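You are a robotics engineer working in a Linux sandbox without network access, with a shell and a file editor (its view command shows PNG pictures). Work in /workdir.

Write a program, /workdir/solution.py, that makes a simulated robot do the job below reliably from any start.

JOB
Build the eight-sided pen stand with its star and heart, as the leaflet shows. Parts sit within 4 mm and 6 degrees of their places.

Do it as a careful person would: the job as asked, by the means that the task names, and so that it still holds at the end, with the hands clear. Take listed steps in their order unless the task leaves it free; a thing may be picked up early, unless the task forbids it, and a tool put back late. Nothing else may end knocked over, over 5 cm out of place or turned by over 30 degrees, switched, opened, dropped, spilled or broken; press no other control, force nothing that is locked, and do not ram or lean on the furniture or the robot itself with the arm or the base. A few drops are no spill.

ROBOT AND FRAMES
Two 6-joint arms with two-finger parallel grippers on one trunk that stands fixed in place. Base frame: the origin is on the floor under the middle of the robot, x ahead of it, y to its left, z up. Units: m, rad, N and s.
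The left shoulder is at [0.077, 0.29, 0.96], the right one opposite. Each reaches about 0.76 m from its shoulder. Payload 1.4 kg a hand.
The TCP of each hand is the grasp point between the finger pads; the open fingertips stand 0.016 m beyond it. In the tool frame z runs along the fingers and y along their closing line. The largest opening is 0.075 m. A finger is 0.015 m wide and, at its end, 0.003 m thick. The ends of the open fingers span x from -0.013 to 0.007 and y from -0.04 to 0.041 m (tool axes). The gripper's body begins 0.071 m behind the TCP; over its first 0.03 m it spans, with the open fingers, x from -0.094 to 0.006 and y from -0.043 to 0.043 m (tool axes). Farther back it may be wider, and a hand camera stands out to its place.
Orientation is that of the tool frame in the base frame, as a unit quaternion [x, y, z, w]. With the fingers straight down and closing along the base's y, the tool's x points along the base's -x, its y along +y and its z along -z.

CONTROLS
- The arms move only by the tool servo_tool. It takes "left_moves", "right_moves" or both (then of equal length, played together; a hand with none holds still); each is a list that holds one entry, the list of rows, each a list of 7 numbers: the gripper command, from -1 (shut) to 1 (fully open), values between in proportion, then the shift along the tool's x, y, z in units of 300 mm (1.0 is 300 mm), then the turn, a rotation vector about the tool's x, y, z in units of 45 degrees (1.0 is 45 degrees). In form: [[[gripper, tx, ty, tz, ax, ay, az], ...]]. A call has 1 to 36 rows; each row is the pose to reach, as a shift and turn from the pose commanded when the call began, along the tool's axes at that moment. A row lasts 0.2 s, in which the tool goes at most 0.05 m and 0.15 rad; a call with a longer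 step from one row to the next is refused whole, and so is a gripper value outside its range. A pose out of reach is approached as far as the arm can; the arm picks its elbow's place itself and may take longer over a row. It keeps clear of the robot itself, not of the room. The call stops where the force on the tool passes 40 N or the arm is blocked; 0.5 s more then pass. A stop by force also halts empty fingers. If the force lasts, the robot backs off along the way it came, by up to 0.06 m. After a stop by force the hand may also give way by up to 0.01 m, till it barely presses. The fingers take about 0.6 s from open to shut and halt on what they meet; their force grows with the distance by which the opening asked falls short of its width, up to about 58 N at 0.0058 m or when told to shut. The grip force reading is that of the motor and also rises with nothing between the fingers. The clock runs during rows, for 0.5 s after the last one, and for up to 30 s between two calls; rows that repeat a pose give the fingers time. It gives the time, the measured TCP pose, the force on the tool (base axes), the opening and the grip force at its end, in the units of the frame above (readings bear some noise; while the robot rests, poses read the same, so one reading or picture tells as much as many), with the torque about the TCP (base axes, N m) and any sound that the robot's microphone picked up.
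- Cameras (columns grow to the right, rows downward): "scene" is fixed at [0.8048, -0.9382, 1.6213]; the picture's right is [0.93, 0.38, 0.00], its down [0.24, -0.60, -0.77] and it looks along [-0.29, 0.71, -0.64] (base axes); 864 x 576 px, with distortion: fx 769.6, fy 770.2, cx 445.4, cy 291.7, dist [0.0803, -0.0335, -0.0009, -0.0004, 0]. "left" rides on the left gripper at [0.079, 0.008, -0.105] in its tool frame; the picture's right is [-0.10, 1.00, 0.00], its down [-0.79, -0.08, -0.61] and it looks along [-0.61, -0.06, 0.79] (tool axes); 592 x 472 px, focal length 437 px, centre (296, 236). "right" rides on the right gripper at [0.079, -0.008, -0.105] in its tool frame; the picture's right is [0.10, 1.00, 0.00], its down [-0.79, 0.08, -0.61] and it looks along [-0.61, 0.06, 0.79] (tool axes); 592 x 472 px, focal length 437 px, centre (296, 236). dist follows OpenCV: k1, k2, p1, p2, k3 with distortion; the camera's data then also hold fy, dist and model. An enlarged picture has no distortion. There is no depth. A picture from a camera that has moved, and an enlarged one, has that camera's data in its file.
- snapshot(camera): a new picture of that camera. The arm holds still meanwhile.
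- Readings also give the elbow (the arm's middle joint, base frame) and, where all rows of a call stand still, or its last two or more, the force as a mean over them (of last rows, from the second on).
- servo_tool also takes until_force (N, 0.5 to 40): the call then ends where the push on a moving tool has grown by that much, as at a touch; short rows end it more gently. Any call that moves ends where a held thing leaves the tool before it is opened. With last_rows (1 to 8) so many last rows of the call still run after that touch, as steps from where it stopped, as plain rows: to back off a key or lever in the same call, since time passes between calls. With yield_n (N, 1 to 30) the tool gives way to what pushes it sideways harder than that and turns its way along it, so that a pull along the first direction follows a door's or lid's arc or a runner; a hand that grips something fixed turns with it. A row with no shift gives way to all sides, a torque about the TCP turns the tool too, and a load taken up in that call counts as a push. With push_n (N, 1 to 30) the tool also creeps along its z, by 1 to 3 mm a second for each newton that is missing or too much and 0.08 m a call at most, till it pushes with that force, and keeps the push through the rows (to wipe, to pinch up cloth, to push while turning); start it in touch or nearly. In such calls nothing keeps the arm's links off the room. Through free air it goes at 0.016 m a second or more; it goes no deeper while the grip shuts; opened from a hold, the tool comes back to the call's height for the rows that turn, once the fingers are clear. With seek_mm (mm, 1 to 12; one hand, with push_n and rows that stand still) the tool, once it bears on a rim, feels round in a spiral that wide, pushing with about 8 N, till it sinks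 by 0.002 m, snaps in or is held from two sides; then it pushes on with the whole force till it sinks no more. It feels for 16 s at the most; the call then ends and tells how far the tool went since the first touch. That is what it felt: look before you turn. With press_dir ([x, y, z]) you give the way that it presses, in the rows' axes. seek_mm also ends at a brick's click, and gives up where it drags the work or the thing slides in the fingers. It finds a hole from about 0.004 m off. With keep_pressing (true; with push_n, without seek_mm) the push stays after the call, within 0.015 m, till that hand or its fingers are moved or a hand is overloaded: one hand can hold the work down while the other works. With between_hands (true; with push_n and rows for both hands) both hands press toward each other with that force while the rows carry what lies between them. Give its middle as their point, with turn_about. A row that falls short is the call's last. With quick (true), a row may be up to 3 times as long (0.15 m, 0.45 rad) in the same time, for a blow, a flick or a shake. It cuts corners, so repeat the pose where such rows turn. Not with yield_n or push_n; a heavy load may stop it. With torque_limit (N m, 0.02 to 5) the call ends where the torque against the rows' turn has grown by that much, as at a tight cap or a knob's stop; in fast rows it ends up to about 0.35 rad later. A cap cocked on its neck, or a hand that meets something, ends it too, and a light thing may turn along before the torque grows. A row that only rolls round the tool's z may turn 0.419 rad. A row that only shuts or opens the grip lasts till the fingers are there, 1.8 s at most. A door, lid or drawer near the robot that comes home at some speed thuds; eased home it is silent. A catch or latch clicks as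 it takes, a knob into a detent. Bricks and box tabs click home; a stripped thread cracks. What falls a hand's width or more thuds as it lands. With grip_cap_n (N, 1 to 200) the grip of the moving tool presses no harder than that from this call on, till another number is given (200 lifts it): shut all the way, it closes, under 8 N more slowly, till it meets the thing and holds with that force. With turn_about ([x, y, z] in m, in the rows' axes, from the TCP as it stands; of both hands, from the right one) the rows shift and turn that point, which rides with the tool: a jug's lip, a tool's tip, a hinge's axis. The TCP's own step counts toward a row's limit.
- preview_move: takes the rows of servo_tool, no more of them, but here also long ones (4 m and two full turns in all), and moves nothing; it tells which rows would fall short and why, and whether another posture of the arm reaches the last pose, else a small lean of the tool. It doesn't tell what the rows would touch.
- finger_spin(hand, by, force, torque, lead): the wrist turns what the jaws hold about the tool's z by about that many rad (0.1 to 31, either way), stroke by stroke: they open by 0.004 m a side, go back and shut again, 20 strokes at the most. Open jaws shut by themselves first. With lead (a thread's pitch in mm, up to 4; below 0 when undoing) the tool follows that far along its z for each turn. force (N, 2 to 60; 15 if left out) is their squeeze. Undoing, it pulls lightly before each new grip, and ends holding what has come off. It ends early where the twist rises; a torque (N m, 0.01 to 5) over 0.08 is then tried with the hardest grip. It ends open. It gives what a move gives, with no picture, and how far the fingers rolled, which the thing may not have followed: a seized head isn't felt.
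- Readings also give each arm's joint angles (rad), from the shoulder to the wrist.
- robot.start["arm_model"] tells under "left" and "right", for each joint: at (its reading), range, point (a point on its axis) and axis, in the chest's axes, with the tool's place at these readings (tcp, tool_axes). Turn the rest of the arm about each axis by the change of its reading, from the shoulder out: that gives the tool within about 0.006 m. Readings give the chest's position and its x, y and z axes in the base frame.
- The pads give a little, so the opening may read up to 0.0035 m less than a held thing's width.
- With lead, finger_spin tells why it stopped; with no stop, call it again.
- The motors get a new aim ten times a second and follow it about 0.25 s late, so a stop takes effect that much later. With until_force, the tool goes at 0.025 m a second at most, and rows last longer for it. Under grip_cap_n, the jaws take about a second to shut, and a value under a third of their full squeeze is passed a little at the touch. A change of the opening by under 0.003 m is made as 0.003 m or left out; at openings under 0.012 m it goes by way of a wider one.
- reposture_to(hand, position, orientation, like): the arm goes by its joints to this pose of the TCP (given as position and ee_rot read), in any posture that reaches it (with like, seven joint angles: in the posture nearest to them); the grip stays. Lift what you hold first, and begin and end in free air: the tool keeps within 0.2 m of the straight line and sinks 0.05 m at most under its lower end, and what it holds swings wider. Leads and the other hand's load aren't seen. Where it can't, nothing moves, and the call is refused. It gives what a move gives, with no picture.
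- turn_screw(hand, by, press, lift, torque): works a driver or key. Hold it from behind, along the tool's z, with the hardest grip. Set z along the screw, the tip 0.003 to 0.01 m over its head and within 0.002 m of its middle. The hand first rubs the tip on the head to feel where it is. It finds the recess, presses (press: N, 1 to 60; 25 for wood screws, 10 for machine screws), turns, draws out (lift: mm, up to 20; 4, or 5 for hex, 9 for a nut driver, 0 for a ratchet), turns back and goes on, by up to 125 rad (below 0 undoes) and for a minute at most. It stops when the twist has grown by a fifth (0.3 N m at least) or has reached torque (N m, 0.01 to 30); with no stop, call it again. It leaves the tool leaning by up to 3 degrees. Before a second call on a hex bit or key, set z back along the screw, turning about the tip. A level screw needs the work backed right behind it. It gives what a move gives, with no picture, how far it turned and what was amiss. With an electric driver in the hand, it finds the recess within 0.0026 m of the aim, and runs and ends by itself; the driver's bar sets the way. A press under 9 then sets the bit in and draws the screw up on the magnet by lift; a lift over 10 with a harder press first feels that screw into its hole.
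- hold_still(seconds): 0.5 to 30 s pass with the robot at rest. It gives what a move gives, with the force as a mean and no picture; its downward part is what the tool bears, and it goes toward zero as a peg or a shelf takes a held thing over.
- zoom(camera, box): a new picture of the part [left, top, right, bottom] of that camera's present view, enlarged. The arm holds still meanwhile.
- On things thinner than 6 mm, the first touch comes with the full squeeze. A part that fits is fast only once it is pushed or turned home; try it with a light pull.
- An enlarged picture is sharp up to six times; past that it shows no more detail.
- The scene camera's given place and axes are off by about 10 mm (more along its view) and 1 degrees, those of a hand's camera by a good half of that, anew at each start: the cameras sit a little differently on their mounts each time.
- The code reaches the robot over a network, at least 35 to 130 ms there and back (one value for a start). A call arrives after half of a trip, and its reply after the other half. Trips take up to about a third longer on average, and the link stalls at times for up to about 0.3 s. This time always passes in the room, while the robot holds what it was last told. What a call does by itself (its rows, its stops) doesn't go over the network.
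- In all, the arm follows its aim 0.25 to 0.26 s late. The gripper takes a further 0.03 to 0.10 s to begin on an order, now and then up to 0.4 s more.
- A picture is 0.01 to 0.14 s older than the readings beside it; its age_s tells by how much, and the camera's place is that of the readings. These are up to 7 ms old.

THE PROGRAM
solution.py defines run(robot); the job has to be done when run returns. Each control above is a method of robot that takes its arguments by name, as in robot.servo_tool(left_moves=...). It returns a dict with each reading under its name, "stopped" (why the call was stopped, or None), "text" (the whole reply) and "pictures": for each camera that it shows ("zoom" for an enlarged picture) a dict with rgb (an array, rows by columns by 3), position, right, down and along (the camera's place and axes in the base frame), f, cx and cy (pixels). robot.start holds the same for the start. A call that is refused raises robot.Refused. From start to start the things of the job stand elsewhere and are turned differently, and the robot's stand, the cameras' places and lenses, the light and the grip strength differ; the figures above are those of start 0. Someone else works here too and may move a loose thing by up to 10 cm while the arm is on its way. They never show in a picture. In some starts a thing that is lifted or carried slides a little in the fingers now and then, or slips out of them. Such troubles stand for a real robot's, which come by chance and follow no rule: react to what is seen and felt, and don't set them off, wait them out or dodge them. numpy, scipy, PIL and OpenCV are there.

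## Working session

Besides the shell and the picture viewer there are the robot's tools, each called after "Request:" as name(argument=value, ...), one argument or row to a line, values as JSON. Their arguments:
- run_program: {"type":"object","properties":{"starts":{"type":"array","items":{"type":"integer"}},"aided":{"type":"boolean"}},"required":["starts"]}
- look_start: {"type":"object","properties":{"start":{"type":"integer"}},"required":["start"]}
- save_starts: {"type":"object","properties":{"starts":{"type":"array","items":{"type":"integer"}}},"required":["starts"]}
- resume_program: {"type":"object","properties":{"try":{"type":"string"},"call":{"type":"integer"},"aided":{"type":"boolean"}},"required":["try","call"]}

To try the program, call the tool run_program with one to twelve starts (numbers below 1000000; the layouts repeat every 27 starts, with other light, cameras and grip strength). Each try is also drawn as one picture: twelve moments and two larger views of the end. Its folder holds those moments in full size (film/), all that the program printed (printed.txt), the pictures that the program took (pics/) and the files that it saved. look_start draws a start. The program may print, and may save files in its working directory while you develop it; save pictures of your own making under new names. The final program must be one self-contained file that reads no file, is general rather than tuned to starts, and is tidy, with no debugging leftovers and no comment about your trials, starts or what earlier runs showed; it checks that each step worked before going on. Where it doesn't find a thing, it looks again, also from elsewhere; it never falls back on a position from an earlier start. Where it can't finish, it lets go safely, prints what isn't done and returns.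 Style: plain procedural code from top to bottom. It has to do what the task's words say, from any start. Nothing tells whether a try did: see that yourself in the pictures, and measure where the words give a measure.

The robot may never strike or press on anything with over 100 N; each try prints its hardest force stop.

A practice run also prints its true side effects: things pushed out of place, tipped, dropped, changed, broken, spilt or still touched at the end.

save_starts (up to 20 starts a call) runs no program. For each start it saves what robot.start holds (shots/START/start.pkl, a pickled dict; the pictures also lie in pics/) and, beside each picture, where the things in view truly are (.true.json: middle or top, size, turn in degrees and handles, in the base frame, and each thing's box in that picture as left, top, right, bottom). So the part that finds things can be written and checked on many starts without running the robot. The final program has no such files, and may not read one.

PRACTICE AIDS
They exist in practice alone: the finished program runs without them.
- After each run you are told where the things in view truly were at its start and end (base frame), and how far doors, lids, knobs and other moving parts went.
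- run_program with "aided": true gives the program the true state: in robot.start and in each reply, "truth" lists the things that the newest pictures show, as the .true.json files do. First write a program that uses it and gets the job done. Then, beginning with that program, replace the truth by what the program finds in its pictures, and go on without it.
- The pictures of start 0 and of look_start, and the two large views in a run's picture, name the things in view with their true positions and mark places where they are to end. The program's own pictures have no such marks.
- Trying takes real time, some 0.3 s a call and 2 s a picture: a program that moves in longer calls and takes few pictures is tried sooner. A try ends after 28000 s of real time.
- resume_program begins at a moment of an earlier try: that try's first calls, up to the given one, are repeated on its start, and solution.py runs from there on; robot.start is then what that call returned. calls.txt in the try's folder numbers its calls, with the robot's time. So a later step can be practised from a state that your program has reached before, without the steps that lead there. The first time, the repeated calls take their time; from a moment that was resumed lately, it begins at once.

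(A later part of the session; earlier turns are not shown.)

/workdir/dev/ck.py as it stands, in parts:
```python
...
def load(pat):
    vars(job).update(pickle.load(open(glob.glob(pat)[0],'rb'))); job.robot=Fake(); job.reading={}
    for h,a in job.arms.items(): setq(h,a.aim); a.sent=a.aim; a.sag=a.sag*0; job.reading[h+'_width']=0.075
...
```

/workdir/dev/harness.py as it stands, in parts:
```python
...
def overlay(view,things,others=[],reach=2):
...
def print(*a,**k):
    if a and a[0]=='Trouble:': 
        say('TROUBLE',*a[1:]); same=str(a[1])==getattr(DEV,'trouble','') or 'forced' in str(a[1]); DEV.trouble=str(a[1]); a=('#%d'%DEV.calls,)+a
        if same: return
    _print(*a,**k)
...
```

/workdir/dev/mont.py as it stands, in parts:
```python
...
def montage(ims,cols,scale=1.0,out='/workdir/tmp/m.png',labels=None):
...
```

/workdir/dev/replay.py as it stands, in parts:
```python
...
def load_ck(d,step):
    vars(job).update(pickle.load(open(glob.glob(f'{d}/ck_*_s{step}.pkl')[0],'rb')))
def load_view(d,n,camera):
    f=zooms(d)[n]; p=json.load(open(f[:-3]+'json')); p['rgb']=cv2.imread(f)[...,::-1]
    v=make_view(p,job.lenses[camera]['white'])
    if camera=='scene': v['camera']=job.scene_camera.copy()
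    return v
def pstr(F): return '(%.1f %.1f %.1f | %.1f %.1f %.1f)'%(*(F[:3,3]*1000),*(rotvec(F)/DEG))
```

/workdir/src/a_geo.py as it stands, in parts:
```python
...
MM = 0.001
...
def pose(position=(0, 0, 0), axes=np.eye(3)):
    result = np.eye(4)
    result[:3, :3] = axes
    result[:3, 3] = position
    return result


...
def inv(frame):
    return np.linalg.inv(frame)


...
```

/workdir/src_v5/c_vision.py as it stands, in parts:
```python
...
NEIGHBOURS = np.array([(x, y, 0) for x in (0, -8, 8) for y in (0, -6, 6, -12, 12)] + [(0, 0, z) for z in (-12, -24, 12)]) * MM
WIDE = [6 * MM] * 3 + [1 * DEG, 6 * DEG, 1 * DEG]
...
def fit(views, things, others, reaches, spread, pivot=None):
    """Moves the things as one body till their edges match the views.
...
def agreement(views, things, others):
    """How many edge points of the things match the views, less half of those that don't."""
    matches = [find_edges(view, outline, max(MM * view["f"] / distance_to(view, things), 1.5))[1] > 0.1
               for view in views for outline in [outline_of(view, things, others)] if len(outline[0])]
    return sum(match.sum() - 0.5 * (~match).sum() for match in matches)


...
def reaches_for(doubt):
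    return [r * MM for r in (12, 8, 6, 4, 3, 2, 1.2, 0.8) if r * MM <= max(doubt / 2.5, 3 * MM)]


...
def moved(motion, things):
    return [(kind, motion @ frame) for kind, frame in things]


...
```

Request:
run_program(
  starts=[344,346,31,47],
)

```text
start 344: the program ran to its end; ended at 1007 s after 599 calls; force stops 0; side effects: none; picture: runs/075_start344/film.png
truly, at the start (base frame, m): pen stand base middle [0.641, -0.149, 0.76], turned 122.0 degrees; card liner middle [0.78, -0.065, 0.776], turned -35.0 degrees; eight-sided rim middle [0.537, 0.017, 0.749], turned -92.0 degrees; card star middle [0.464, 0.203, 0.814], turned -46.0 degrees; card heart middle [0.505, 0.159, 0.784], turned -46.0 degrees; plain stave middle [0.331, 0.07, 0.803], turned -46.0 degrees; green stave middle [0.364, 0.102, 0.803], turned -46.0 degrees; plain stave middle [0.402, 0.063, 0.803], turned -46.0 degrees; green stave middle [0.369, 0.031, 0.803], turned -46.0 degrees; plain stave middle [0.435, 0.095, 0.803], turned -46.0 degrees; green stave middle [0.397, 0.134, 0.803], turned -46.0 degrees; plain stave middle [0.43, 0.166, 0.803], turned -46.0 degrees; green stave middle [0.468, 0.127, 0.803], turned -46.0 degrees; stave holder middle [0.414, 0.113, 0.75], turned -46.0 degrees
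truly, at the end (base frame, m): pen stand base middle [0.487, -0.019, 0.76], turned 13.0 degrees; card liner middle [0.511, -0.013, 0.806], turned -154.0 degrees; eight-sided rim middle [0.512, -0.013, 0.866], turned -76.0 degrees; card star middle [0.431, -0.008, 0.822], turned 12.0 degrees; card heart middle [0.442, -0.054, 0.792], turned 12.0 degrees; plain stave middle [0.541, -0.007, 0.811], turned -77.0 degrees; green stave middle [0.528, 0.012, 0.811], turned -31.0 degrees; plain stave middle [0.519, -0.044, 0.811], turned -167.0 degrees; green stave middle [0.538, -0.029, 0.811], turned -122.0 degrees; plain stave middle [0.505, 0.017, 0.811], turned -166.0 degrees; green stave middle [0.496, -0.039, 0.811], turned -31.0 degrees; plain stave middle [0.481, -0.02, 0.811], turned -76.0 degrees; green stave middle [0.486, 0.003, 0.811], turned -122.0 degrees; stave holder middle [0.413, 0.113, 0.75], turned -46.0 degrees; pen stand leaflet middle [0.734, 0.182, 0.873], turned -45.0 degrees
#441 Trouble: the rim part is not where the right hand should hold it
#599 FINAL 
#599 end 1043s

start 346: the program ran to its end; ended at 942 s after 567 calls; force stops 0; side effects: none; picture: runs/075_start346/film.png
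truly, at the start (base frame, m): pen stand base middle [0.627, -0.002, 0.76], turned -148.0 degrees; card liner middle [0.7, -0.203, 0.776], turned 149.0 degrees; eight-sided rim middle [0.492, -0.115, 0.749], turned 84.0 degrees; card star middle [0.501, 0.127, 0.814], turned -43.0 degrees; card heart middle [0.544, 0.085, 0.784], turned -43.0 degrees; plain stave middle [0.374, -0.013, 0.803], turned -43.0 degrees; green stave middle [0.406, 0.021, 0.803], turned -43.0 degrees; plain stave middle [0.445, -0.016, 0.803], turned -43.0 degrees; green stave middle [0.414, -0.05, 0.803], turned -43.0 degrees; plain stave middle [0.477, 0.017, 0.803], turned -43.0 degrees; green stave middle [0.437, 0.054, 0.803], turned -43.0 degrees; plain stave middle [0.469, 0.088, 0.803], turned -43.0 degrees; green stave middle [0.508, 0.051, 0.803], turned -43.0 degrees; stave holder middle [0.455, 0.034, 0.75], turned -43.0 degrees; pen stand leaflet middle [0.732, 0.182, 0.873], turned -45.0 degrees
truly, at the end (base frame, m): pen stand base middle [0.548, -0.084, 0.76], turned 13.0 degrees; card liner middle [0.573, -0.079, 0.806], turned 27.0 degrees; eight-sided rim middle [0.573, -0.079, 0.866], turned 58.0 degrees; card star middle [0.491, -0.07, 0.822], turned 13.0 degrees; card heart middle [0.503, -0.12, 0.792], turned 12.0 degrees; plain stave middle [0.602, -0.071, 0.811], turned -76.0 degrees; green stave middle [0.589, -0.053, 0.811], turned -31.0 degrees; plain stave middle [0.581, -0.109, 0.811], turned -166.0 degrees; green stave middle [0.599, -0.094, 0.811], turned -121.0 degrees; plain stave middle [0.567, -0.049, 0.811], turned -166.0 degrees; green stave middle [0.557, -0.105, 0.811], turned -31.0 degrees; plain stave middle [0.543, -0.085, 0.811], turned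 -77.0 degrees; green stave middle [0.547, -0.063, 0.811], turned -122.0 degrees; stave holder middle [0.454, 0.035, 0.75], turned -43.0 degrees
#68 STOP stopped in row 10 (right hand): the held thing left the tool; the commanded pose is now the measured one
#68 Trouble: the right arm was stopped: stopped in row 10 (right hand): the held thing left the tool; the commanded pose is now the measured one
#567 FINAL 
#567 end 968s

start 31: the program ran to its end; ended at 966 s after 569 calls; force stops 0; side effects: none; picture: runs/075_start31/film.png
truly, at the start (base frame, m): pen stand base middle [0.642, -0.039, 0.76], turned -132.0 degrees; card liner middle [0.778, -0.102, 0.776], turned -32.0 degrees; eight-sided rim middle [0.672, -0.201, 0.749], turned -4.0 degrees; card star middle [0.539, 0.214, 0.814], turned -45.0 degrees; card heart middle [0.58, 0.171, 0.784], turned -45.0 degrees; plain stave middle [0.408, 0.077, 0.803], turned -45.0 degrees; green stave middle [0.44, 0.11, 0.803], turned -45.0 degrees; plain stave middle [0.479, 0.072, 0.803], turned -45.0 degrees; green stave middle [0.447, 0.039, 0.803], turned -45.0 degrees; plain stave middle [0.511, 0.105, 0.803], turned -45.0 degrees; green stave middle [0.473, 0.143, 0.803], turned -45.0 degrees; plain stave middle [0.505, 0.176, 0.803], turned -45.0 degrees; green stave middle [0.543, 0.138, 0.803], turned -45.0 degrees; stave holder middle [0.49, 0.122, 0.75], turned -45.0 degrees
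truly, at the end (base frame, m): pen stand base middle [0.55, -0.02, 0.76], turned 16.0 degrees; card liner middle [0.575, -0.013, 0.806], turned -154.0 degrees; eight-sided rim middle [0.575, -0.013, 0.866], turned 16.0 degrees; card star middle [0.493, -0.011, 0.822], turned 16.0 degrees; card heart middle [0.506, -0.057, 0.792], turned 16.0 degrees; plain stave middle [0.605, -0.003, 0.811], turned -74.0 degrees; green stave middle [0.59, 0.015, 0.811], turned -29.0 degrees; plain stave middle [0.583, -0.043, 0.811], turned -164.0 degrees; green stave middle [0.601, -0.027, 0.811], turned -119.0 degrees; plain stave middle [0.566, 0.018, 0.811], turned -164.0 degrees; green stave middle [0.56, -0.04, 0.811], turned -29.0 degrees; plain stave middle [0.546, -0.021, 0.811], turned -74.0 degrees; green stave middle [0.548, 0.002, 0.811], turned -119.0 degrees; stave holder middle [0.488, 0.123, 0.75], turned -45.0 degrees
#569 FINAL 
#569 end 963s

start 47: the program ran to its end; ended at 880 s after 524 calls; force stops 0; side effects: none; picture: runs/075_start47/film.png
truly, at the start (base frame, m): pen stand base middle [0.641, -0.149, 0.76], turned 122.0 degrees; card liner middle [0.78, -0.065, 0.776], turned -35.0 degrees; eight-sided rim middle [0.537, 0.017, 0.749], turned -92.0 degrees; card star middle [0.464, 0.203, 0.814], turned -46.0 degrees; card heart middle [0.505, 0.159, 0.784], turned -46.0 degrees; plain stave middle [0.331, 0.07, 0.803], turned -46.0 degrees; green stave middle [0.364, 0.102, 0.803], turned -46.0 degrees; plain stave middle [0.402, 0.063, 0.803], turned -46.0 degrees; green stave middle [0.369, 0.031, 0.803], turned -46.0 degrees; plain stave middle [0.435, 0.095, 0.803], turned -46.0 degrees; green stave middle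 [0.397, 0.134, 0.803], turned -46.0 degrees; plain stave middle [0.43, 0.166, 0.803], turned -46.0 degrees; green stave middle [0.468, 0.127, 0.803], turned -46.0 degrees; stave holder middle [0.414, 0.113, 0.75], turned -46.0 degrees; pen stand leaflet middle [0.734, 0.182, 0.873], turned -45.0 degrees
truly, at the end (base frame, m): pen stand base middle [0.487, -0.016, 0.76], turned 14.0 degrees; card liner middle [0.511, -0.01, 0.806], turned -152.0 degrees; eight-sided rim middle [0.513, -0.009, 0.866], turned -120.0 degrees; card star middle [0.43, -0.005, 0.822], turned 14.0 degrees; card heart middle [0.442, -0.052, 0.792], turned 13.0 degrees; plain stave middle [0.542, -0.003, 0.811], turned -76.0 degrees; green stave middle [0.528, 0.016, 0.811], turned -31.0 degrees; plain stave middle [0.519, -0.04, 0.811], turned -166.0 degrees; green stave middle [0.538, -0.026, 0.811], turned -121.0 degrees; plain stave middle [0.504, 0.021, 0.811], turned -166.0 degrees; green stave middle [0.496, -0.036, 0.811], turned -31.0 degrees; plain stave middle [0.482, -0.017, 0.811], turned -76.0 degrees; green stave middle [0.485, 0.006, 0.811], turned -120.0 degrees; stave holder middle [0.412, 0.113, 0.75], turned -46.0 degrees
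#524 FINAL 
#524 end 885s
```

```bash
cd /workdir && awk -F'[# ]' '$2>=415 && $2<=500' runs/075_start344/log.txt | cut -c1-220; ls runs/075_start344 | grep -v '^ck' | head -40; grep -n 'liner' runs/075_start344/log.txt | head -20 | cut -c1-200
```

```text
#415     offset [  0.6   0.3 -15.9] F [ 4.  -3.1  1.7]
#417   measure  [93.3 90.1 96.6] change (-0.8 0.6 0.0 | -0.0 0.0 -0.0) err None at (-0.3 0.9 -15.9 | 0.0 0.0 0.1)
#417     offset [-0.3  0.9  0.1] F [ 4.  -3.1  1.7]
#421   confirm stave 6 [93.8 93.5 96.1] (-0.2 0.7 -0.1 | -0.2 -0.1 -0.3) err None
#421 ===== 11 put on the rim 723s
#424   refit base True 0.93 (0.0 -0.0 -0.0 | -0.0 0.0 -0.0)
#425   refit rim True 0.95 (-0.0 -0.0 -0.0 | -0.0 -0.0 0.0)
#426   refit rim True 0.95 (-0.0 0.0 -0.0 | -0.0 -0.0 -0.0)
#431   refit rim True 0.88 (-0.0 0.1 -0.0 | -0.0 0.0 0.1)
#434   pinch rim  tilt 50 off 16 width 0.0123 (-4.5 -2.9 -0.9 | 0.3 -0.4 -0.2)
#438     restart 0.50 -> 0.63 (8.3 5.4 10.5 | 0.9 -1.8 -0.1)
#438   measure  [91.4 83.1 63.2] change (6.4 6.5 9.3 | 0.8 -1.5 -0.1) err None at (9.4 12.2 55.8 | 1.8 -1.8 0.1)
#441   measure STUCK [93.1 86.5  6.4] change (0.0 0.0 0.0 | 0.0 0.0 -0.0) err None at (0.3 1.4 20.8 | -0.1 -0.2 0.2)
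#441 TROUBLE the rim part is not where the right hand should hold it
#441 REGROUP
#444   refit base True 0.92 (0.1 0.0 -0.0 | -0.0 0.0 0.0)
#444 ASIDE rim
#451   refit rim True 0.95 (0.0 -3.7 -0.0 | -0.0 -0.0 0.1)
#452   refit rim True 0.95 (-0.0 0.0 -0.0 | -0.0 -0.0 -0.1)
#457   refit rim True 0.94 (-0.0 0.1 -0.0 | -0.0 0.0 -0.1)
#459   pinch rim  tilt 45 off -19 width 0.0125 (1.6 0.9 -0.5 | -0.1 -0.0 0.0)
#463   measure  [91.4 85.8 91.4] change (-1.7 -1.5 -1.4 | -0.2 -0.3 0.1) err None at (-2.0 -1.8 38.3 | -0.3 -0.0 -0.2)
#467   measure  [92.5 85.  89.4] change (-0.7 3.0 0.3 | -0.0 -0.3 0.0) err None at (-1.3 3.7 19.7 | -0.2 0.0 -0.0)
#467     offset [-1.3  3.7 19.7] F [-1.6 -1.1 -0.4]
#470   measure  [92.5 85.7 88.9] change (0.2 -1.3 0.1 | 0.1 0.4 -0.0) err None at (1.2 -0.7 20.7 | -0.1 0.3 -0.1)
#470     offset [ 1.2 -0.7 20.7] F [0.7 0.3 0.1]
#475     offset [0.2 2.6 4.9] F [0.8 0.6 1.3]
#475     offset [0.2 2.6 4.9] F [0.8 0.6 1.3]
#478   measure  [94.2 86.4 92. ] change (-0.1 1.5 0.9 | 0.0 -0.2 0.1) err None at (1.8 2.0 -0.1 | 0.2 -0.6 0.0)
#478     offset [ 1.8  2.  -0.1] F [0.4 1.2 1.1]
#480   outside False
#482   measure  [94.7 85.3 91.7] change (-0.0 0.0 -0.1 | 0.0 -0.0 0.0) err None at (1.7 2.0 -0.3 | 0.2 -0.6 0.1)
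#482     offset [ 1.7  2.  -0.3] F [0.4 1.2 1.1]
#485   measure  [93.8 85.1 90.6] change (-0.1 -0.1 -0.6 | 0.0 -0.1 0.0) err None at (2.1 1.0 -0.3 | 0.2 -0.6 -0.0)
#485     offset [ 2.1  1.  -0.3] F [0.2 0.3 0.1]
#488   measure  [95.1 85.8 91.1] change (-0.1 0.0 -0.2 | 0.0 0.1 0.0) err None at (0.1 -0.1 -0.0 | -0.1 0.1 -0.0)
#488     offset [ 0.1 -0.1 -0. ] F [-1.5 -2.1 -0.7]
#491   confirm rim [95.1 84.  92.9] (0.7 -0.1 -0.6 | -0.1 -0.5 0.7) err None
#495   confirm rim [94.5 84.8 91.4] (0.6 -0.0 -0.5 | -0.2 -0.3 0.5) err None
#497 ===== 12 set the star 867s
#498   refit base True 0.95 (0.0 -0.0 -0.0 | -0.0 -0.0 -0.0)
#499   refit holder True 0.78 (-0.1 -0.0 -0.0 | -0.0 -0.0 -0.0)
calls.txt
dump.pkl
film
film.png
log.pkl
log.txt
pics
printed.txt
solution.py
v0441_1_m.jpg
v0441_2_m.jpg
4:#7   refit liner True 0.99 (0.4 0.6 -0.0 | 0.0 0.0 -7.1)
5:#7   find liner True
22:#36   refit liner True 0.99 (0.1 0.1 -0.0 | 0.0 0.0 2.2)
24:#38   refit liner True 0.99 (-0.2 -0.2 -0.0 | 0.0 0.0 11.9)
32:#58   refit liner True 0.99 (-0.1 0.2 -0.0 | 0.0 -0.0 7.1)
39:#70 ===== 2 put on the liner 139s
40:#71   refit liner True 0.99 (0.1 -0.1 -0.0 | 0.0 0.0 -1.0)
42:#73   refit liner True 1.00 (0.1 -0.1 -0.0 | 0.0 0.0 -11.2)
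43:#73 ASIDE liner
44:#74   refit liner True 0.99 (-0.1 0.2 -0.0 | 0.0 -0.0 0.6)
45:#79   refit liner True 0.91 (-0.2 -0.0 -0.0 | 0.0 -0.0 0.9)
46:#81   pinch liner  tilt 70 off 0 width 0.0553 (-5.8 -2.3 1.4 | 0.6 -1.2 0.0)
47:#88   refit liner True 1.00 (5.3 -0.0 -0.0 | 0.0 0.0 -6.4)
48:#89   refit liner True 1.00 (0.1 -0.2 -0.0 | 0.0 0.0 -12.9)
49:#94   refit liner True 0.99 (-0.3 0.1 -0.0 | 0.0 -0.0 -1.5)
50:#96   pinch liner  tilt 45 off 0 width 0.0551 (2.2 -2.8 0.9 | 0.2 -0.2 0.2)
66:#126   confirm liner [90.9 82.4 93.4] (-0.1 0.2 0.2 | 0.3 -0.2 0.3) err None
```

View /workdir/runs/075_start344/film.png

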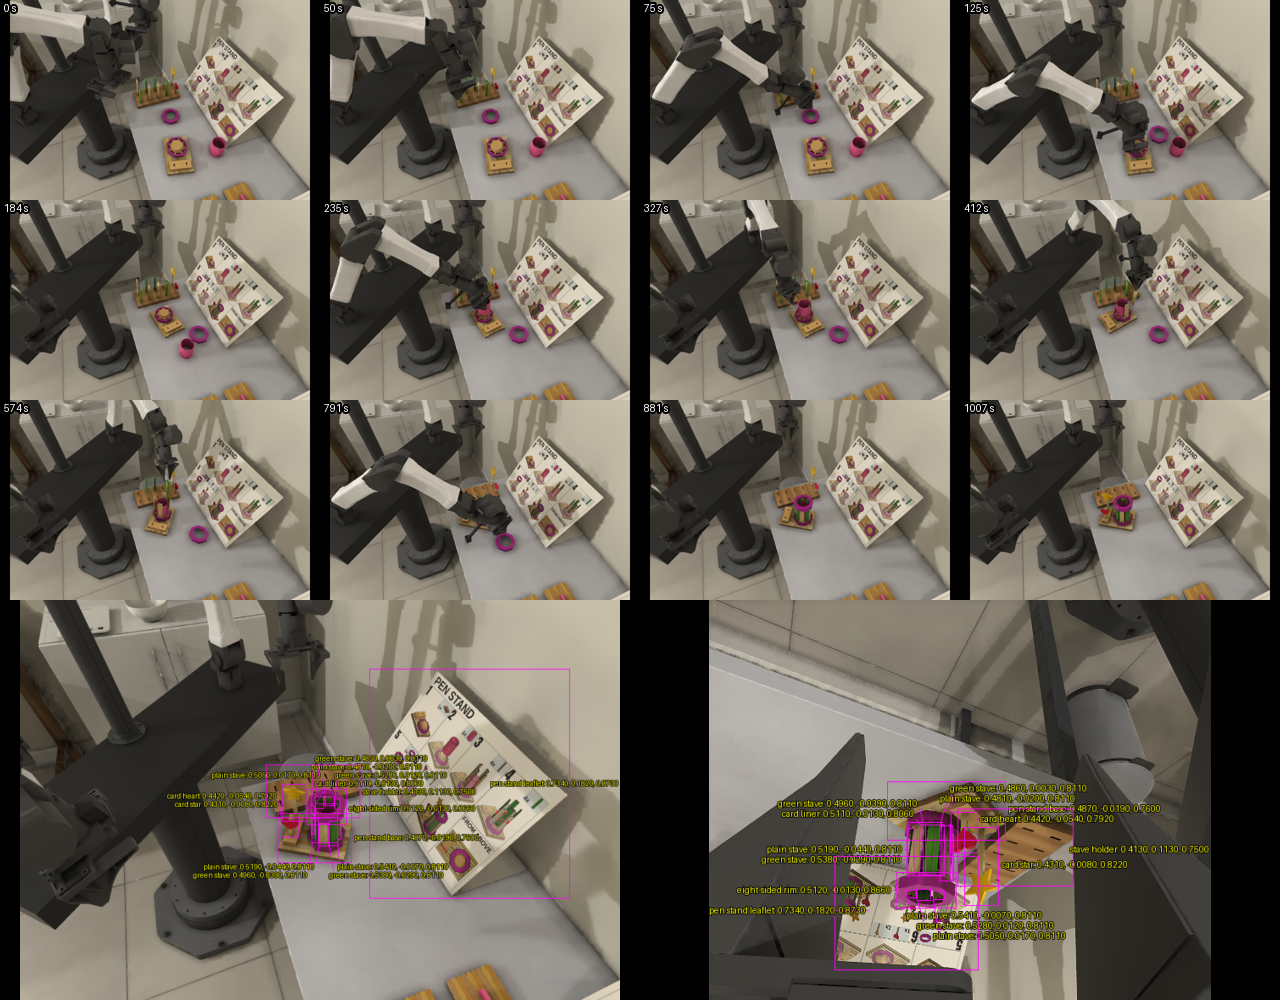

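```bash
cd /workdir && ls runs/075_start344/pics | awk -F_ '{print}' | sed -n 1,5p; grep -n '' runs/075_start344/calls.txt | sed -n 432,444p | cut -c1-160; cat dev/pics.py | head -30; sed -n 150,270p src/c_vision.py
```

```text
000_left.json
000_left.png
000_right.json
000_right.png
000_scene.json
432:432 751.7 s servo_tool
433:433 752.8 s servo_tool
434:434 755.2 s servo_tool
435:435 757.3 s servo_tool
436:436 761.4 s servo_tool
437:437 761.4 s zoom
438:438 761.6 s zoom
439:439 768.9 s servo_tool
440:440 768.9 s zoom
441:441 769.0 s zoom
442:442 771.8 s servo_tool
443:443 777.4 s servo_tool
444:444 777.5 s zoom
# pics.py RUNDIR cols scale call|lo-hi ...   montage of the zoom pictures at these calls
import sys,glob,cv2
sys.path.insert(0,'/workdir/dev'); from mont import montage
def zooms(d):
    calls=[int(l.split()[0]) for l in open(d+'/calls.txt') if l.strip().endswith('zoom')]
    pics=sorted(glob.glob(d+'/pics/*_zoom.png'),key=lambda f:int(f.split('/')[-1].split('_')[0]))
    return dict(zip(calls[len(calls)-len(pics):],pics))
if __name__=='__main__':
    d=sys.argv[1] if '/' in sys.argv[1] else 'runs/'+sys.argv[1]; Z=zooms(d); want=[]
    for a in sys.argv[4:]:
        lo,hi=(map(int,a.split('-')) if '-' in a else (int(a),int(a))); want+=[c for c in Z if lo<=c<=hi]
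    montage([cv2.imread(Z[c]) for c in want],int(sys.argv[2]),float(sys.argv[3]),labels=[str(c) for c in want])
    """As fit; where the doubt is wide and the match poor, it is tried from places round about as well."""
    best = fit(views, things, others, reaches_for(2.5 * doubt), spread, pivot)
    if doubt < 4 * MM or best[1] > 0.9:
        return best
    to_beat = 1.15 * agreement(views, moved(best[0], things), others) + 12
    for offset in NEIGHBOURS:
        step = pose(things[0][1][:3, :3] @ offset)
        motion, share = fit(views, moved(step, things), others, reaches_for(0.02), np.maximum(spread, WIDE), step @ pivot)
        merit = agreement(views, moved(motion @ step, things), others)
        if merit > to_beat:
            best, to_beat = (motion @ step, share), merit
    return best


def gain(view, points, things, instead):
    """How much better, on average, some things explain the colours at these points than others would instead."""
    pixels = project(view, points)
    first, second = (SHOWS_AS[trace(view, pixels, guess)[1], classes_at(view, pixels)] for guess in (things, instead))
    return np.mean((first - second) * within(view, pixels))


def points_of(things, every=5):
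    return np.vstack([carry(frame, solid["points"][::every]) for kind, frame in things for solid in SHAPES[kind]])


def middle_of(kind):
    return points_of([(kind, np.eye(4))], 1)[:, 2].max() / 2


def slide(view, things, others, reach):
    """The shift in pixels, up to reach, that lays the things' colours best over the picture, and its merit."""
    corners = project(view, points_of(things))
    low, high = np.maximum(corners.min(0), -reach), np.minimum(corners.max(0), view["size"] + reach)
    if (high - low).min() < 4:
        return np.zeros(2), 0.0
    cell = max(1.5, np.sqrt(np.prod(high - low)) / 70)
    low, high = low - 3 * cell, high + 3 * cell
    grid = np.stack(np.meshgrid(np.arange(low[0], high[0], cell), np.arange(low[1], high[1], cell)), -1)
    _, colour, owner = (x.reshape(grid.shape[:2]) for x in trace(view, grid.reshape(-1, 2), things + others))
    own = (owner >= 0) & (owner < len(things))
    count = int(reach / cell) + 1
    wide = np.stack(np.meshgrid(*(low[i] + cell * np.arange(-count, grid.shape[1 - i] + count) for i in (0, 1))), -1)
    seen, valid = classes_at(view, wide), within(view, wide)
    score, full = np.zeros((2 * count + 1, 2 * count + 1), np.float32), 1e-6
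    for wanted in np.unique(colour[own]):
        mask = own & (colour == wanted)
        unlike = (cv2.dilate(mask.astype(np.uint8), np.ones((7, 7))) > 0) & (SHOWS_AS[colour] @ SHOWS_AS[wanted] < 0.9)
        template = (mask - 0.6 * unlike * min(1, mask.sum() / max(unlike.sum(), 1))) / np.sqrt(mask.sum() + 30)
        shown = np.where(valid & (seen != DARK), SHOWS_AS[wanted, seen], 0.3)
        score += cv2.matchTemplate(shown.astype(np.float32), template.astype(np.float32), cv2.TM_CCORR)
        full += template[mask].sum()
    offsets = np.stack(np.meshgrid(*[np.arange(-count, count + 1) * cell] * 2), -1)
    best = np.unravel_index((score - 0.05 * full * np.square(offsets / reach).sum(-1)).argmax(), score.shape)
    return offsets[best], score[best] / full


def distance_to(view, things):
    return np.linalg.norm(np.mean([frame[:3, 3] for _, frame in things], 0) - view["camera"][:3, 3])


def reaches_for(doubt):
    return [r * MM for r in (12, 8, 6, 4, 3, 2, 1.2, 0.8) if r * MM <= max(doubt / 2.5, 3 * MM)]


def on_level(view, pixel, height):
    ray, eye = rays_of(view, np.array([pixel]))[0], view["camera"][:3, 3]
    return eye + ray * (height - eye[2]) / min(ray[2], -0.05)


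def moved(motion, things):
    return [(kind, motion @ frame) for kind, frame in things]


def slide_level(view, things, others, doubt):
    """The level shift, up to doubt (m), that lays the things best over the picture, and its merit."""
    offset, merit = slide(view, things, others, doubt * view["f"] / distance_to(view, things))
    middle = things[0][1][:3, 3]
    return pose(on_level(view, project(view, middle) + offset, middle[2]) - middle), merit


def aim_camera(view, things, others, doubt):
    """Corrects the view's camera, which may be off by doubt (m, at the things), so that the things match."""
    if doubt > 4 * MM:
        x, y = slide(view, things, others, doubt * view["f"] / distance_to(view, things))[0] / view["f"]
        view["camera"] = view["camera"] @ turn(y, -x, 0)
    motion, share = fit([view], things, others, reaches_for(doubt), [doubt] * 3 + [min(doubt / 0.3, 4 * DEG)] * 3)
    view["camera"] = inv(motion) @ view["camera"]
    return share


def patches_of(view, colour, span, others):
    """The pixels round which a colour, as far as the other things don't explain it, is densest over a span (m)."""
    shown = SHOWS_AS[colour, view["classes"]]
    rows, columns = np.nonzero(shown)
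    _, expected, owner = trace(view, np.c_[columns, rows], others)
    shown[rows, columns] *= (owner < 0) | ((expected == WOOD) & (SHOWS_AS[WOOD, view["classes"][rows, columns]] < 1))
    blur = span * view["f"] / 6
    density = cv2.GaussianBlur(shown, (0, 0), blur)
    while density.max() > 0.1:
        pixel = np.unravel_index(density.argmax(), density.shape)[::-1]
        cv2.circle(density, [int(x) for x in pixel], int(4 * blur), 0, -1)
        yield pixel


def search(view, things, others, colour, period):
    """Tries things that rest on a level at every patch of a colour. Gives the motions, the likeliest first."""
    own = np.vstack([carry(frame, solid["points"]) for kind, frame in things for solid in SHAPES[kind]
                     if solid["colour"] == colour])
    middle, span = own.mean(0), np.ptp(own, axis=0)[:2].max()
    tries = []
    for pixel in patches_of(view, colour, min(span, 0.09), others):
        spot = on_level(view, pixel, middle[2])
        if spot[0] < 0.2 or np.hypot(*spot[:2]) > 0.9:
            continue
        turns = []
        for angle in np.arange(0, period, min(15 * DEG, 0.03 / span)):
            motion = pose(spot) @ turn(z=angle) @ pose(-middle)
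            step, merit = slide_level(view, moved(motion, things), others, max(0.4 * span, 0.05))
            turns.append((merit, step @ motion))
        tries.append(max(turns, key=lambda entry: entry[0]))
    return [motion for merit, motion in sorted(tries, key=lambda entry: -entry[0]) if merit > 0.3]
```

```bash
cd /workdir && python3 dev/pics.py 075_start344 3 0.8 437-441 462-463; cat dev/replay.py; sed -n 60,150p src/c_vision.py
```

```text
exec(open('dev/lib.py').read())
from pics import zooms
import re
def load_ck(d,step):
    vars(job).update(pickle.load(open(glob.glob(f'{d}/ck_*_s{step}.pkl')[0],'rb')))
def load_view(d,n,camera):
    f=zooms(d)[n]; p=json.load(open(f[:-3]+'json')); p['rgb']=cv2.imread(f)[...,::-1]
    v=make_view(p,job.lenses[camera]['white'])
    if camera=='scene': v['camera']=job.scene_camera.copy()
    return v
def pstr(F): return '(%.1f %.1f %.1f | %.1f %.1f %.1f)'%(*(F[:3,3]*1000),*(rotvec(F)/DEG))
            enter, leave = np.where(slope < 0, reach, 0).max(1), np.where(slope > 0, reach, 9).min(1)
            hit = (enter < leave) & (enter < depth[near])
            depth[near[hit]], colour[near[hit]], owner[near[hit]] = enter[hit], solid["colour"], number
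    return depth, colour, owner


def outline_of(view, things, others):
    """Visible edge points of the things at which two colours meet, with those colours."""
    points = np.vstack([carry(frame, solid["points"]) for kind, frame in things for solid in SHAPES[kind]])
    ways = np.vstack([solid["ways"] @ frame[:3, :3].T for kind, frame in things for solid in SHAPES[kind]])
    pixels = project(view, points)
    keep = within(view, pixels, 2) & (classes_at(view, pixels) != DARK)
    points, ways, pixels = points[keep], ways[keep], pixels[keep]
    normals = unit(project(view, points + 1e-4 * ways) - pixels)[:, ::-1] * [1, -1]
    distance = np.linalg.norm(points - view["camera"][:3, 3], axis=1)
    step = normals * (0.06 * MM * view["f"] / distance)[:, None]
    depth, colour, _ = (x.reshape(2, -1) for x in trace(view, np.r_[pixels - step, pixels + step], things + others))
    keep = (colour[0] != colour[1]) & (np.abs(depth.min(0) - distance) < 4.5 * MM)
    return points[keep], normals[keep], colour[0, keep], colour[1, keep]


def find_edges(view, outline, reach):
    """Looks across each edge point for the change between its two colours. Gives offsets and weights."""
    points, normals, before, after = outline
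    step = max(0.5, reach / 20)
    gap = max(2, round(2 / step))
    count = int(reach / step) + 3 * gap
    offsets = np.arange(-count, count + 1) * step
    spots = (project(view, points)[:, None] + offsets[None, :, None] * normals[:, None]).astype(np.float32)
    seen = classes_at(view, spots)
    first, second = SHOWS_AS[before[:, None], seen], SHOWS_AS[after[:, None], seen]
    lit = seen != DARK
    first, second = (np.where((before == OTHER)[:, None], np.maximum(first, 0.6 * lit * (second == 0)), first),
                     np.where((after == OTHER)[:, None], np.maximum(second, 0.6 * lit * (first == 0)), second))
    fits = (np.roll(first, gap, 1) + np.roll(first, 2 * gap, 1)) * (np.roll(second, -gap, 1) + np.roll(second, -2 * gap, 1)) / 4
    colours = cv2.remap(view["rgb"], spots[..., 0], spots[..., 1], cv2.INTER_LINEAR, borderMode=cv2.BORDER_REPLICATE)
    slope = np.linalg.norm(np.roll(colours, -2, 1) - np.roll(colours, 2, 1), axis=2)
    peak = (slope >= np.roll(slope, 1, 1)) & (slope > np.roll(slope, -1, 1)) & (np.abs(offsets) <= reach)
    score = peak * fits * np.minimum(slope / 0.15, 1) * np.sqrt(slope) * np.exp(-0.7 * (offsets / reach) ** 2)
    rows, best = np.arange(len(points)), np.clip(score.argmax(1), 1, len(offsets) - 2)
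    a, b, c = slope[rows, best - 1], slope[rows, best], slope[rows, best + 1]
    found = offsets[best] + step * np.clip(0.5 * (a - c) / np.minimum(a - 2 * b + c, -1e-6), -1, 1)
    return found, (score[rows, best] > 0) * fits[rows, best] * np.minimum(b / 0.1, 1)


def fit(views, things, others, reaches, spread, pivot=None):
    """Moves the things as one body till their edges match the views.

    Reaches are the search widths of the rounds, in m; spread is how far the pivot, or else the first thing, may be off
    (three shifts, three turns, in its own axes). Gives the motion and the share of edge points that match.
    """
    origin, change = things[0][1] if pivot is None else pivot, np.zeros(6)
    shares = []
    for reach in reaches:
        here = origin @ pose(change[:3], rot(change[3:]))
        slopes, errors, weights, widths = [np.zeros((0, 6))], [[]], [[]], [[]]
        for view in views:
            outline = outline_of(view, moved(here @ inv(origin), things), others)
            points, normals = outline[:2]
            if len(points) < 4:
                continue
            pixels = project(view, points)
            scale = view["f"] / np.linalg.norm(points - view["camera"][:3, 3], axis=1).mean()
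            found, weight = find_edges(view, outline, max(reach * scale, 1.5))
            nudges = [origin @ pose(x[:3], rot(x[3:])) @ inv(here) for x in change + 1e-5 * np.eye(6)]
            slopes.append(np.array([((project(view, carry(nudge, points)) - pixels) * normals).sum(1)
                                    for nudge in nudges]).T / (1e-5 * scale))
            errors.append(found / scale)
            weights.append(weight)
            widths.append(np.full(len(points), max(reach / 4, 0.4 / scale)))
        slopes, errors, weights, widths = (np.concatenate(x) for x in (slopes, errors, weights, widths))
        if (weights > 0).sum() < 8:
            return np.eye(4), 0.0
        step, stiffness = np.zeros(6), 1 / np.square(spread)
        for softness in (4, 2, 1, 1, 1, 1):
            trust = weights / (1 + ((errors - slopes @ step) / (softness * widths)) ** 2) ** 2 / (3 * widths) ** 2
            step = np.linalg.solve(slopes.T * trust @ slopes + np.diag(stiffness), slopes.T @ (trust * errors) - stiffness * change)
        change += step
        shares.append(np.mean((weights > 0.1) & (np.abs(errors - slopes @ step) < 2.5 * widths)))
    return origin @ pose(change[:3], rot(change[3:])) @ inv(origin), max(shares[-3:])


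def agreement(views, things, others):
    """How many edge points of the things match the views, less half of those that don't."""
    matches = [find_edges(view, outline, max(MM * view["f"] / distance_to(view, things), 1.5))[1] > 0.1
               for view in views for outline in [outline_of(view, things, others)] if len(outline[0])]
    return sum(match.sum() - 0.5 * (~match).sum() for match in matches)


def best_fit(views, things, others, doubt, spread, pivot):
    """As fit; where the doubt is wide and the match poor, it is tried from places round about as well."""
```

View /workdir/tmp/m.png

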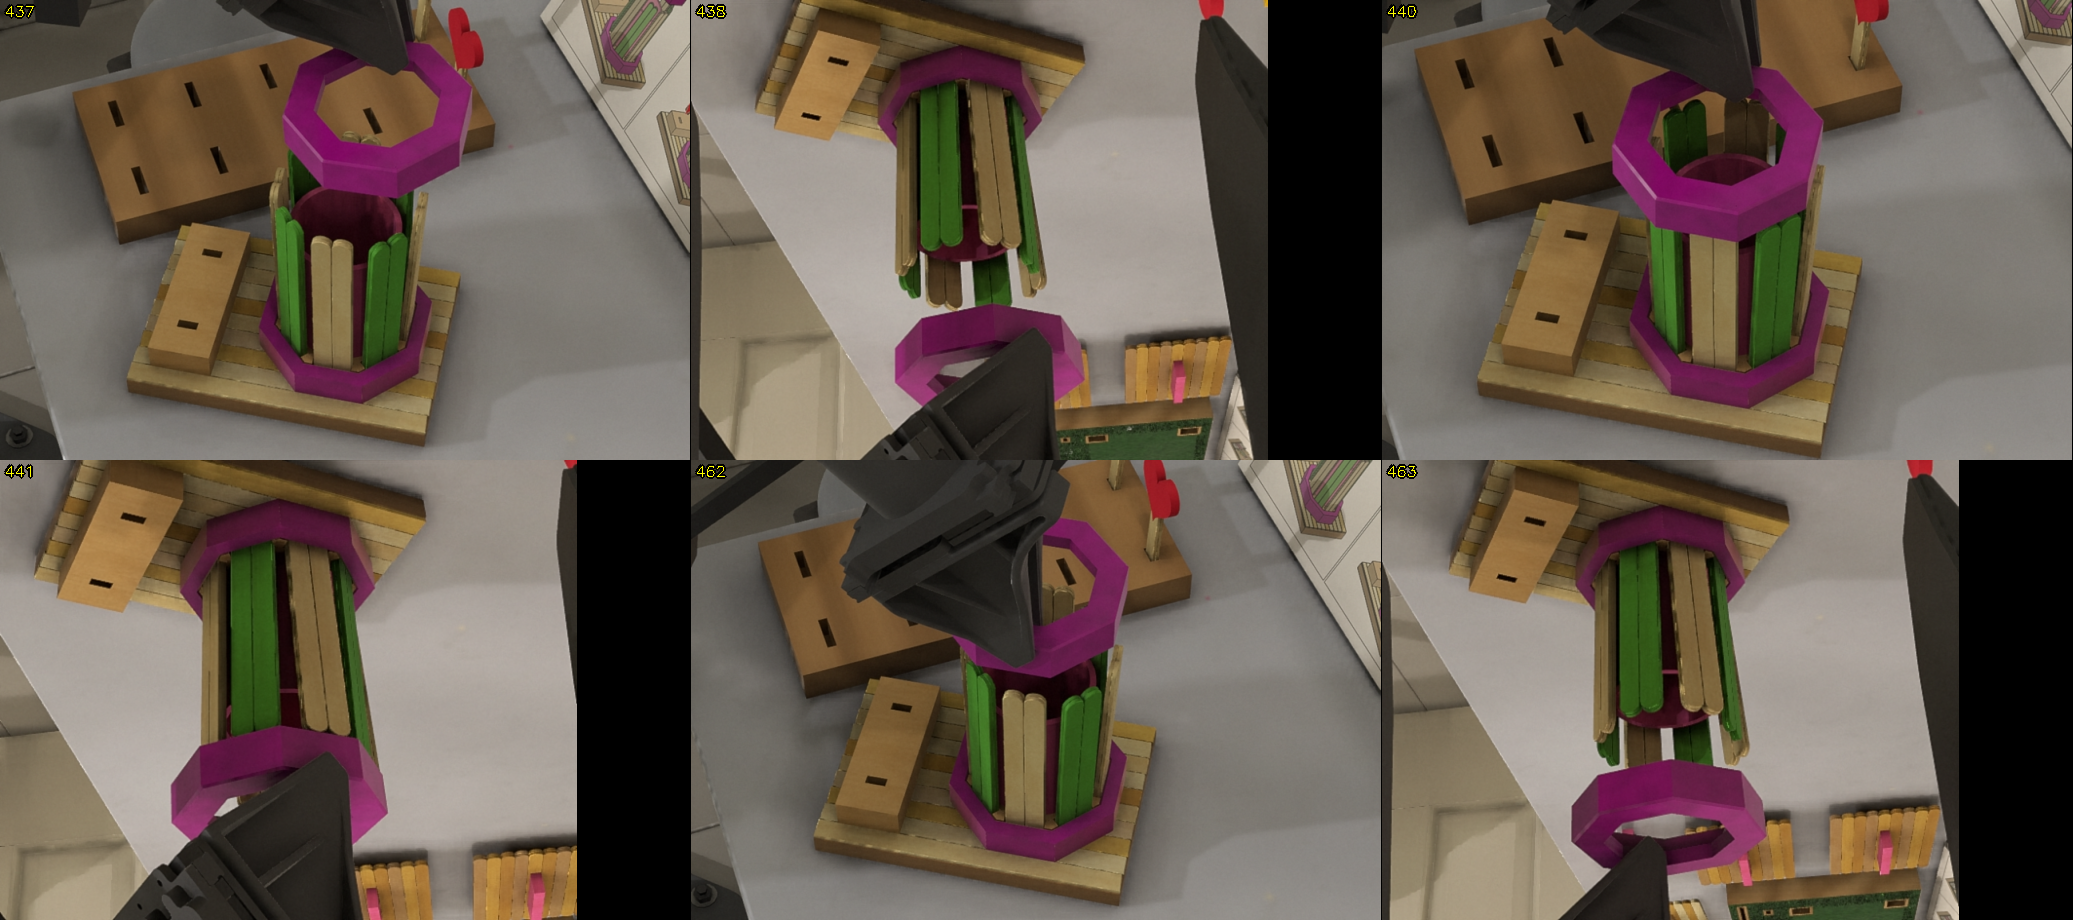

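```bash
cd /workdir && cat > tmp/x3.py <<'E'
exec(open('dev/replay.py').read())
d='runs/075_start344'; load_ck(d,10)
D=[e for e in pickle.load(open(d+'/dump.pkl','rb')) if e['n'] in (438,441)]
ims=[]
for e in D:
    V=[]
    for n,name,cam in e['views']:
        v=load_view(d,n,name); v['camera']=cam; V.append(v)
    things,others,doubt,spread,pivot=e['args']
    m,s=fit(V,things,others,reaches_for(2.5*doubt),spread,pivot)
    F=things[0][1]
    print(e['n'],'first',s,pstr(inv(F)@m@F),agreement(V,moved(m,things),others),[agreement([v],moved(m,things),others) for v in V])
    for v in V: ims+= [overlay(v,things,others),overlay(v,moved(m,things),others),overlay(v,moved(e['result'][0],things),others)]
    if e['n']==438:
      for off in NEIGHBOURS:
        step=pose(F[:3,:3]@off); m,s=fit(V,moved(step,things),others,reaches_for(0.02),np.maximum(spread,WIDE),step@pivot)
        print(off/MM,'%.2f'%s,pstr(inv(F)@m@step@F),[agreement([v],moved(m@step,things),others) for v in V])
      for v in V:
        m,s=fit([v],things,others,reaches_for(2.5*doubt),spread,pivot); print('single','%.2f'%s,pstr(inv(F)@m@F))
montage(ims[:6],3,0.8)
E
python3 tmp/x3.py; grep -n "NEIGHBOURS\|^WIDE" src/c_vision.py
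```

```text
438 first 0.5 (-1.9 1.0 -1.2 | -0.1 0.2 -0.0) 79.5 [np.float64(-31.5), np.float64(111.0)]
[0. 0. 0.] 0.50 (-2.0 1.0 -1.2 | -0.1 0.2 -0.0) [np.float64(-30.0), np.float64(111.0)]
[ 0. -6.  0.] 0.50 (-1.9 1.0 -1.2 | -0.1 0.3 0.0) [np.float64(-31.5), np.float64(111.0)]
[0. 6. 0.] 0.60 (0.2 9.7 1.6 | 0.3 -0.5 0.1) [np.float64(125.0), np.float64(-43.5)]
[  0. -12.   0.] 0.50 (-1.9 1.0 -1.2 | -0.1 0.3 0.1) [np.float64(-33.0), np.float64(111.0)]
[ 0. 12.  0.] 0.60 (0.2 9.7 1.6 | 0.3 -0.5 0.1) [np.float64(123.5), np.float64(-43.5)]
[-8.  0.  0.] 0.50 (-2.0 1.0 -1.2 | -0.1 0.2 0.0) [np.float64(-31.5), np.float64(111.0)]
[-8. -6.  0.] 0.50 (-1.9 1.0 -1.2 | -0.1 0.2 0.1) [np.float64(-33.0), np.float64(110.5)]
[-8.  6.  0.] 0.50 (-2.0 1.1 -1.2 | -0.1 0.2 0.0) [np.float64(-34.5), np.float64(111.0)]
[ -8. -12.   0.] 0.42 (-2.0 0.4 -1.1 | -0.5 0.1 0.2) [np.float64(-37.0), np.float64(109.5)]
[-8. 12.  0.] 0.49 (-1.9 10.8 -1.0 | 0.0 -0.2 0.1) [np.float64(97.5), np.float64(-41.0)]
[8. 0. 0.] 0.43 (1.4 -0.4 -2.6 | -0.4 -0.2 0.2) [np.float64(-62.5), np.float64(111.5)]
[ 8. -6.  0.] 0.43 (1.5 -0.4 -2.6 | -0.4 -0.3 0.2) [np.float64(-62.5), np.float64(111.5)]
[8. 6. 0.] 0.60 (0.2 9.7 1.7 | 0.3 -0.5 0.0) [np.float64(125.0), np.float64(-43.5)]
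[  8. -12.   0.] 0.42 (1.5 -0.4 -2.6 | -0.4 -0.2 0.2) [np.float64(-62.5), np.float64(111.5)]
[ 8. 12.  0.] 0.60 (0.2 9.7 1.6 | 0.3 -0.5 0.0) [np.float64(126.5), np.float64(-43.5)]
[  0.   0. -12.] 0.43 (1.4 -0.4 -2.6 | -0.4 -0.2 0.2) [np.float64(-62.5), np.float64(110.0)]
[  0.   0. -24.] 0.08 (0.6 6.7 -24.0 | 2.5 -2.5 0.0) [np.float64(-69.0), np.float64(-72.5)]
[ 0.  0. 12.] 0.63 (6.4 6.5 9.3 | 0.8 -1.5 -0.1) [np.float64(160.0), np.float64(-44.0)]
single 0.92 (5.6 7.0 8.3 | 0.9 -1.4 -0.2)
single 0.93 (1.1 -0.3 -2.5 | -0.4 -0.2 0.1)
441 first 0.06390977443609022 (0.8 -0.6 1.0 | 0.1 -0.1 0.0) -109.0 [np.float64(-71.5), np.float64(-37.5)]
6:NEIGHBOURS = np.array([(x, y, 0) for x in (0, -8, 8) for y in (0, -6, 6, -12, 12)] + [(0, 0, z) for z in (-12, -24, 12)]) * MM
7:WIDE = [6 * MM] * 3 + [1 * DEG, 6 * DEG, 1 * DEG]
155:    for offset in NEIGHBOURS:
```

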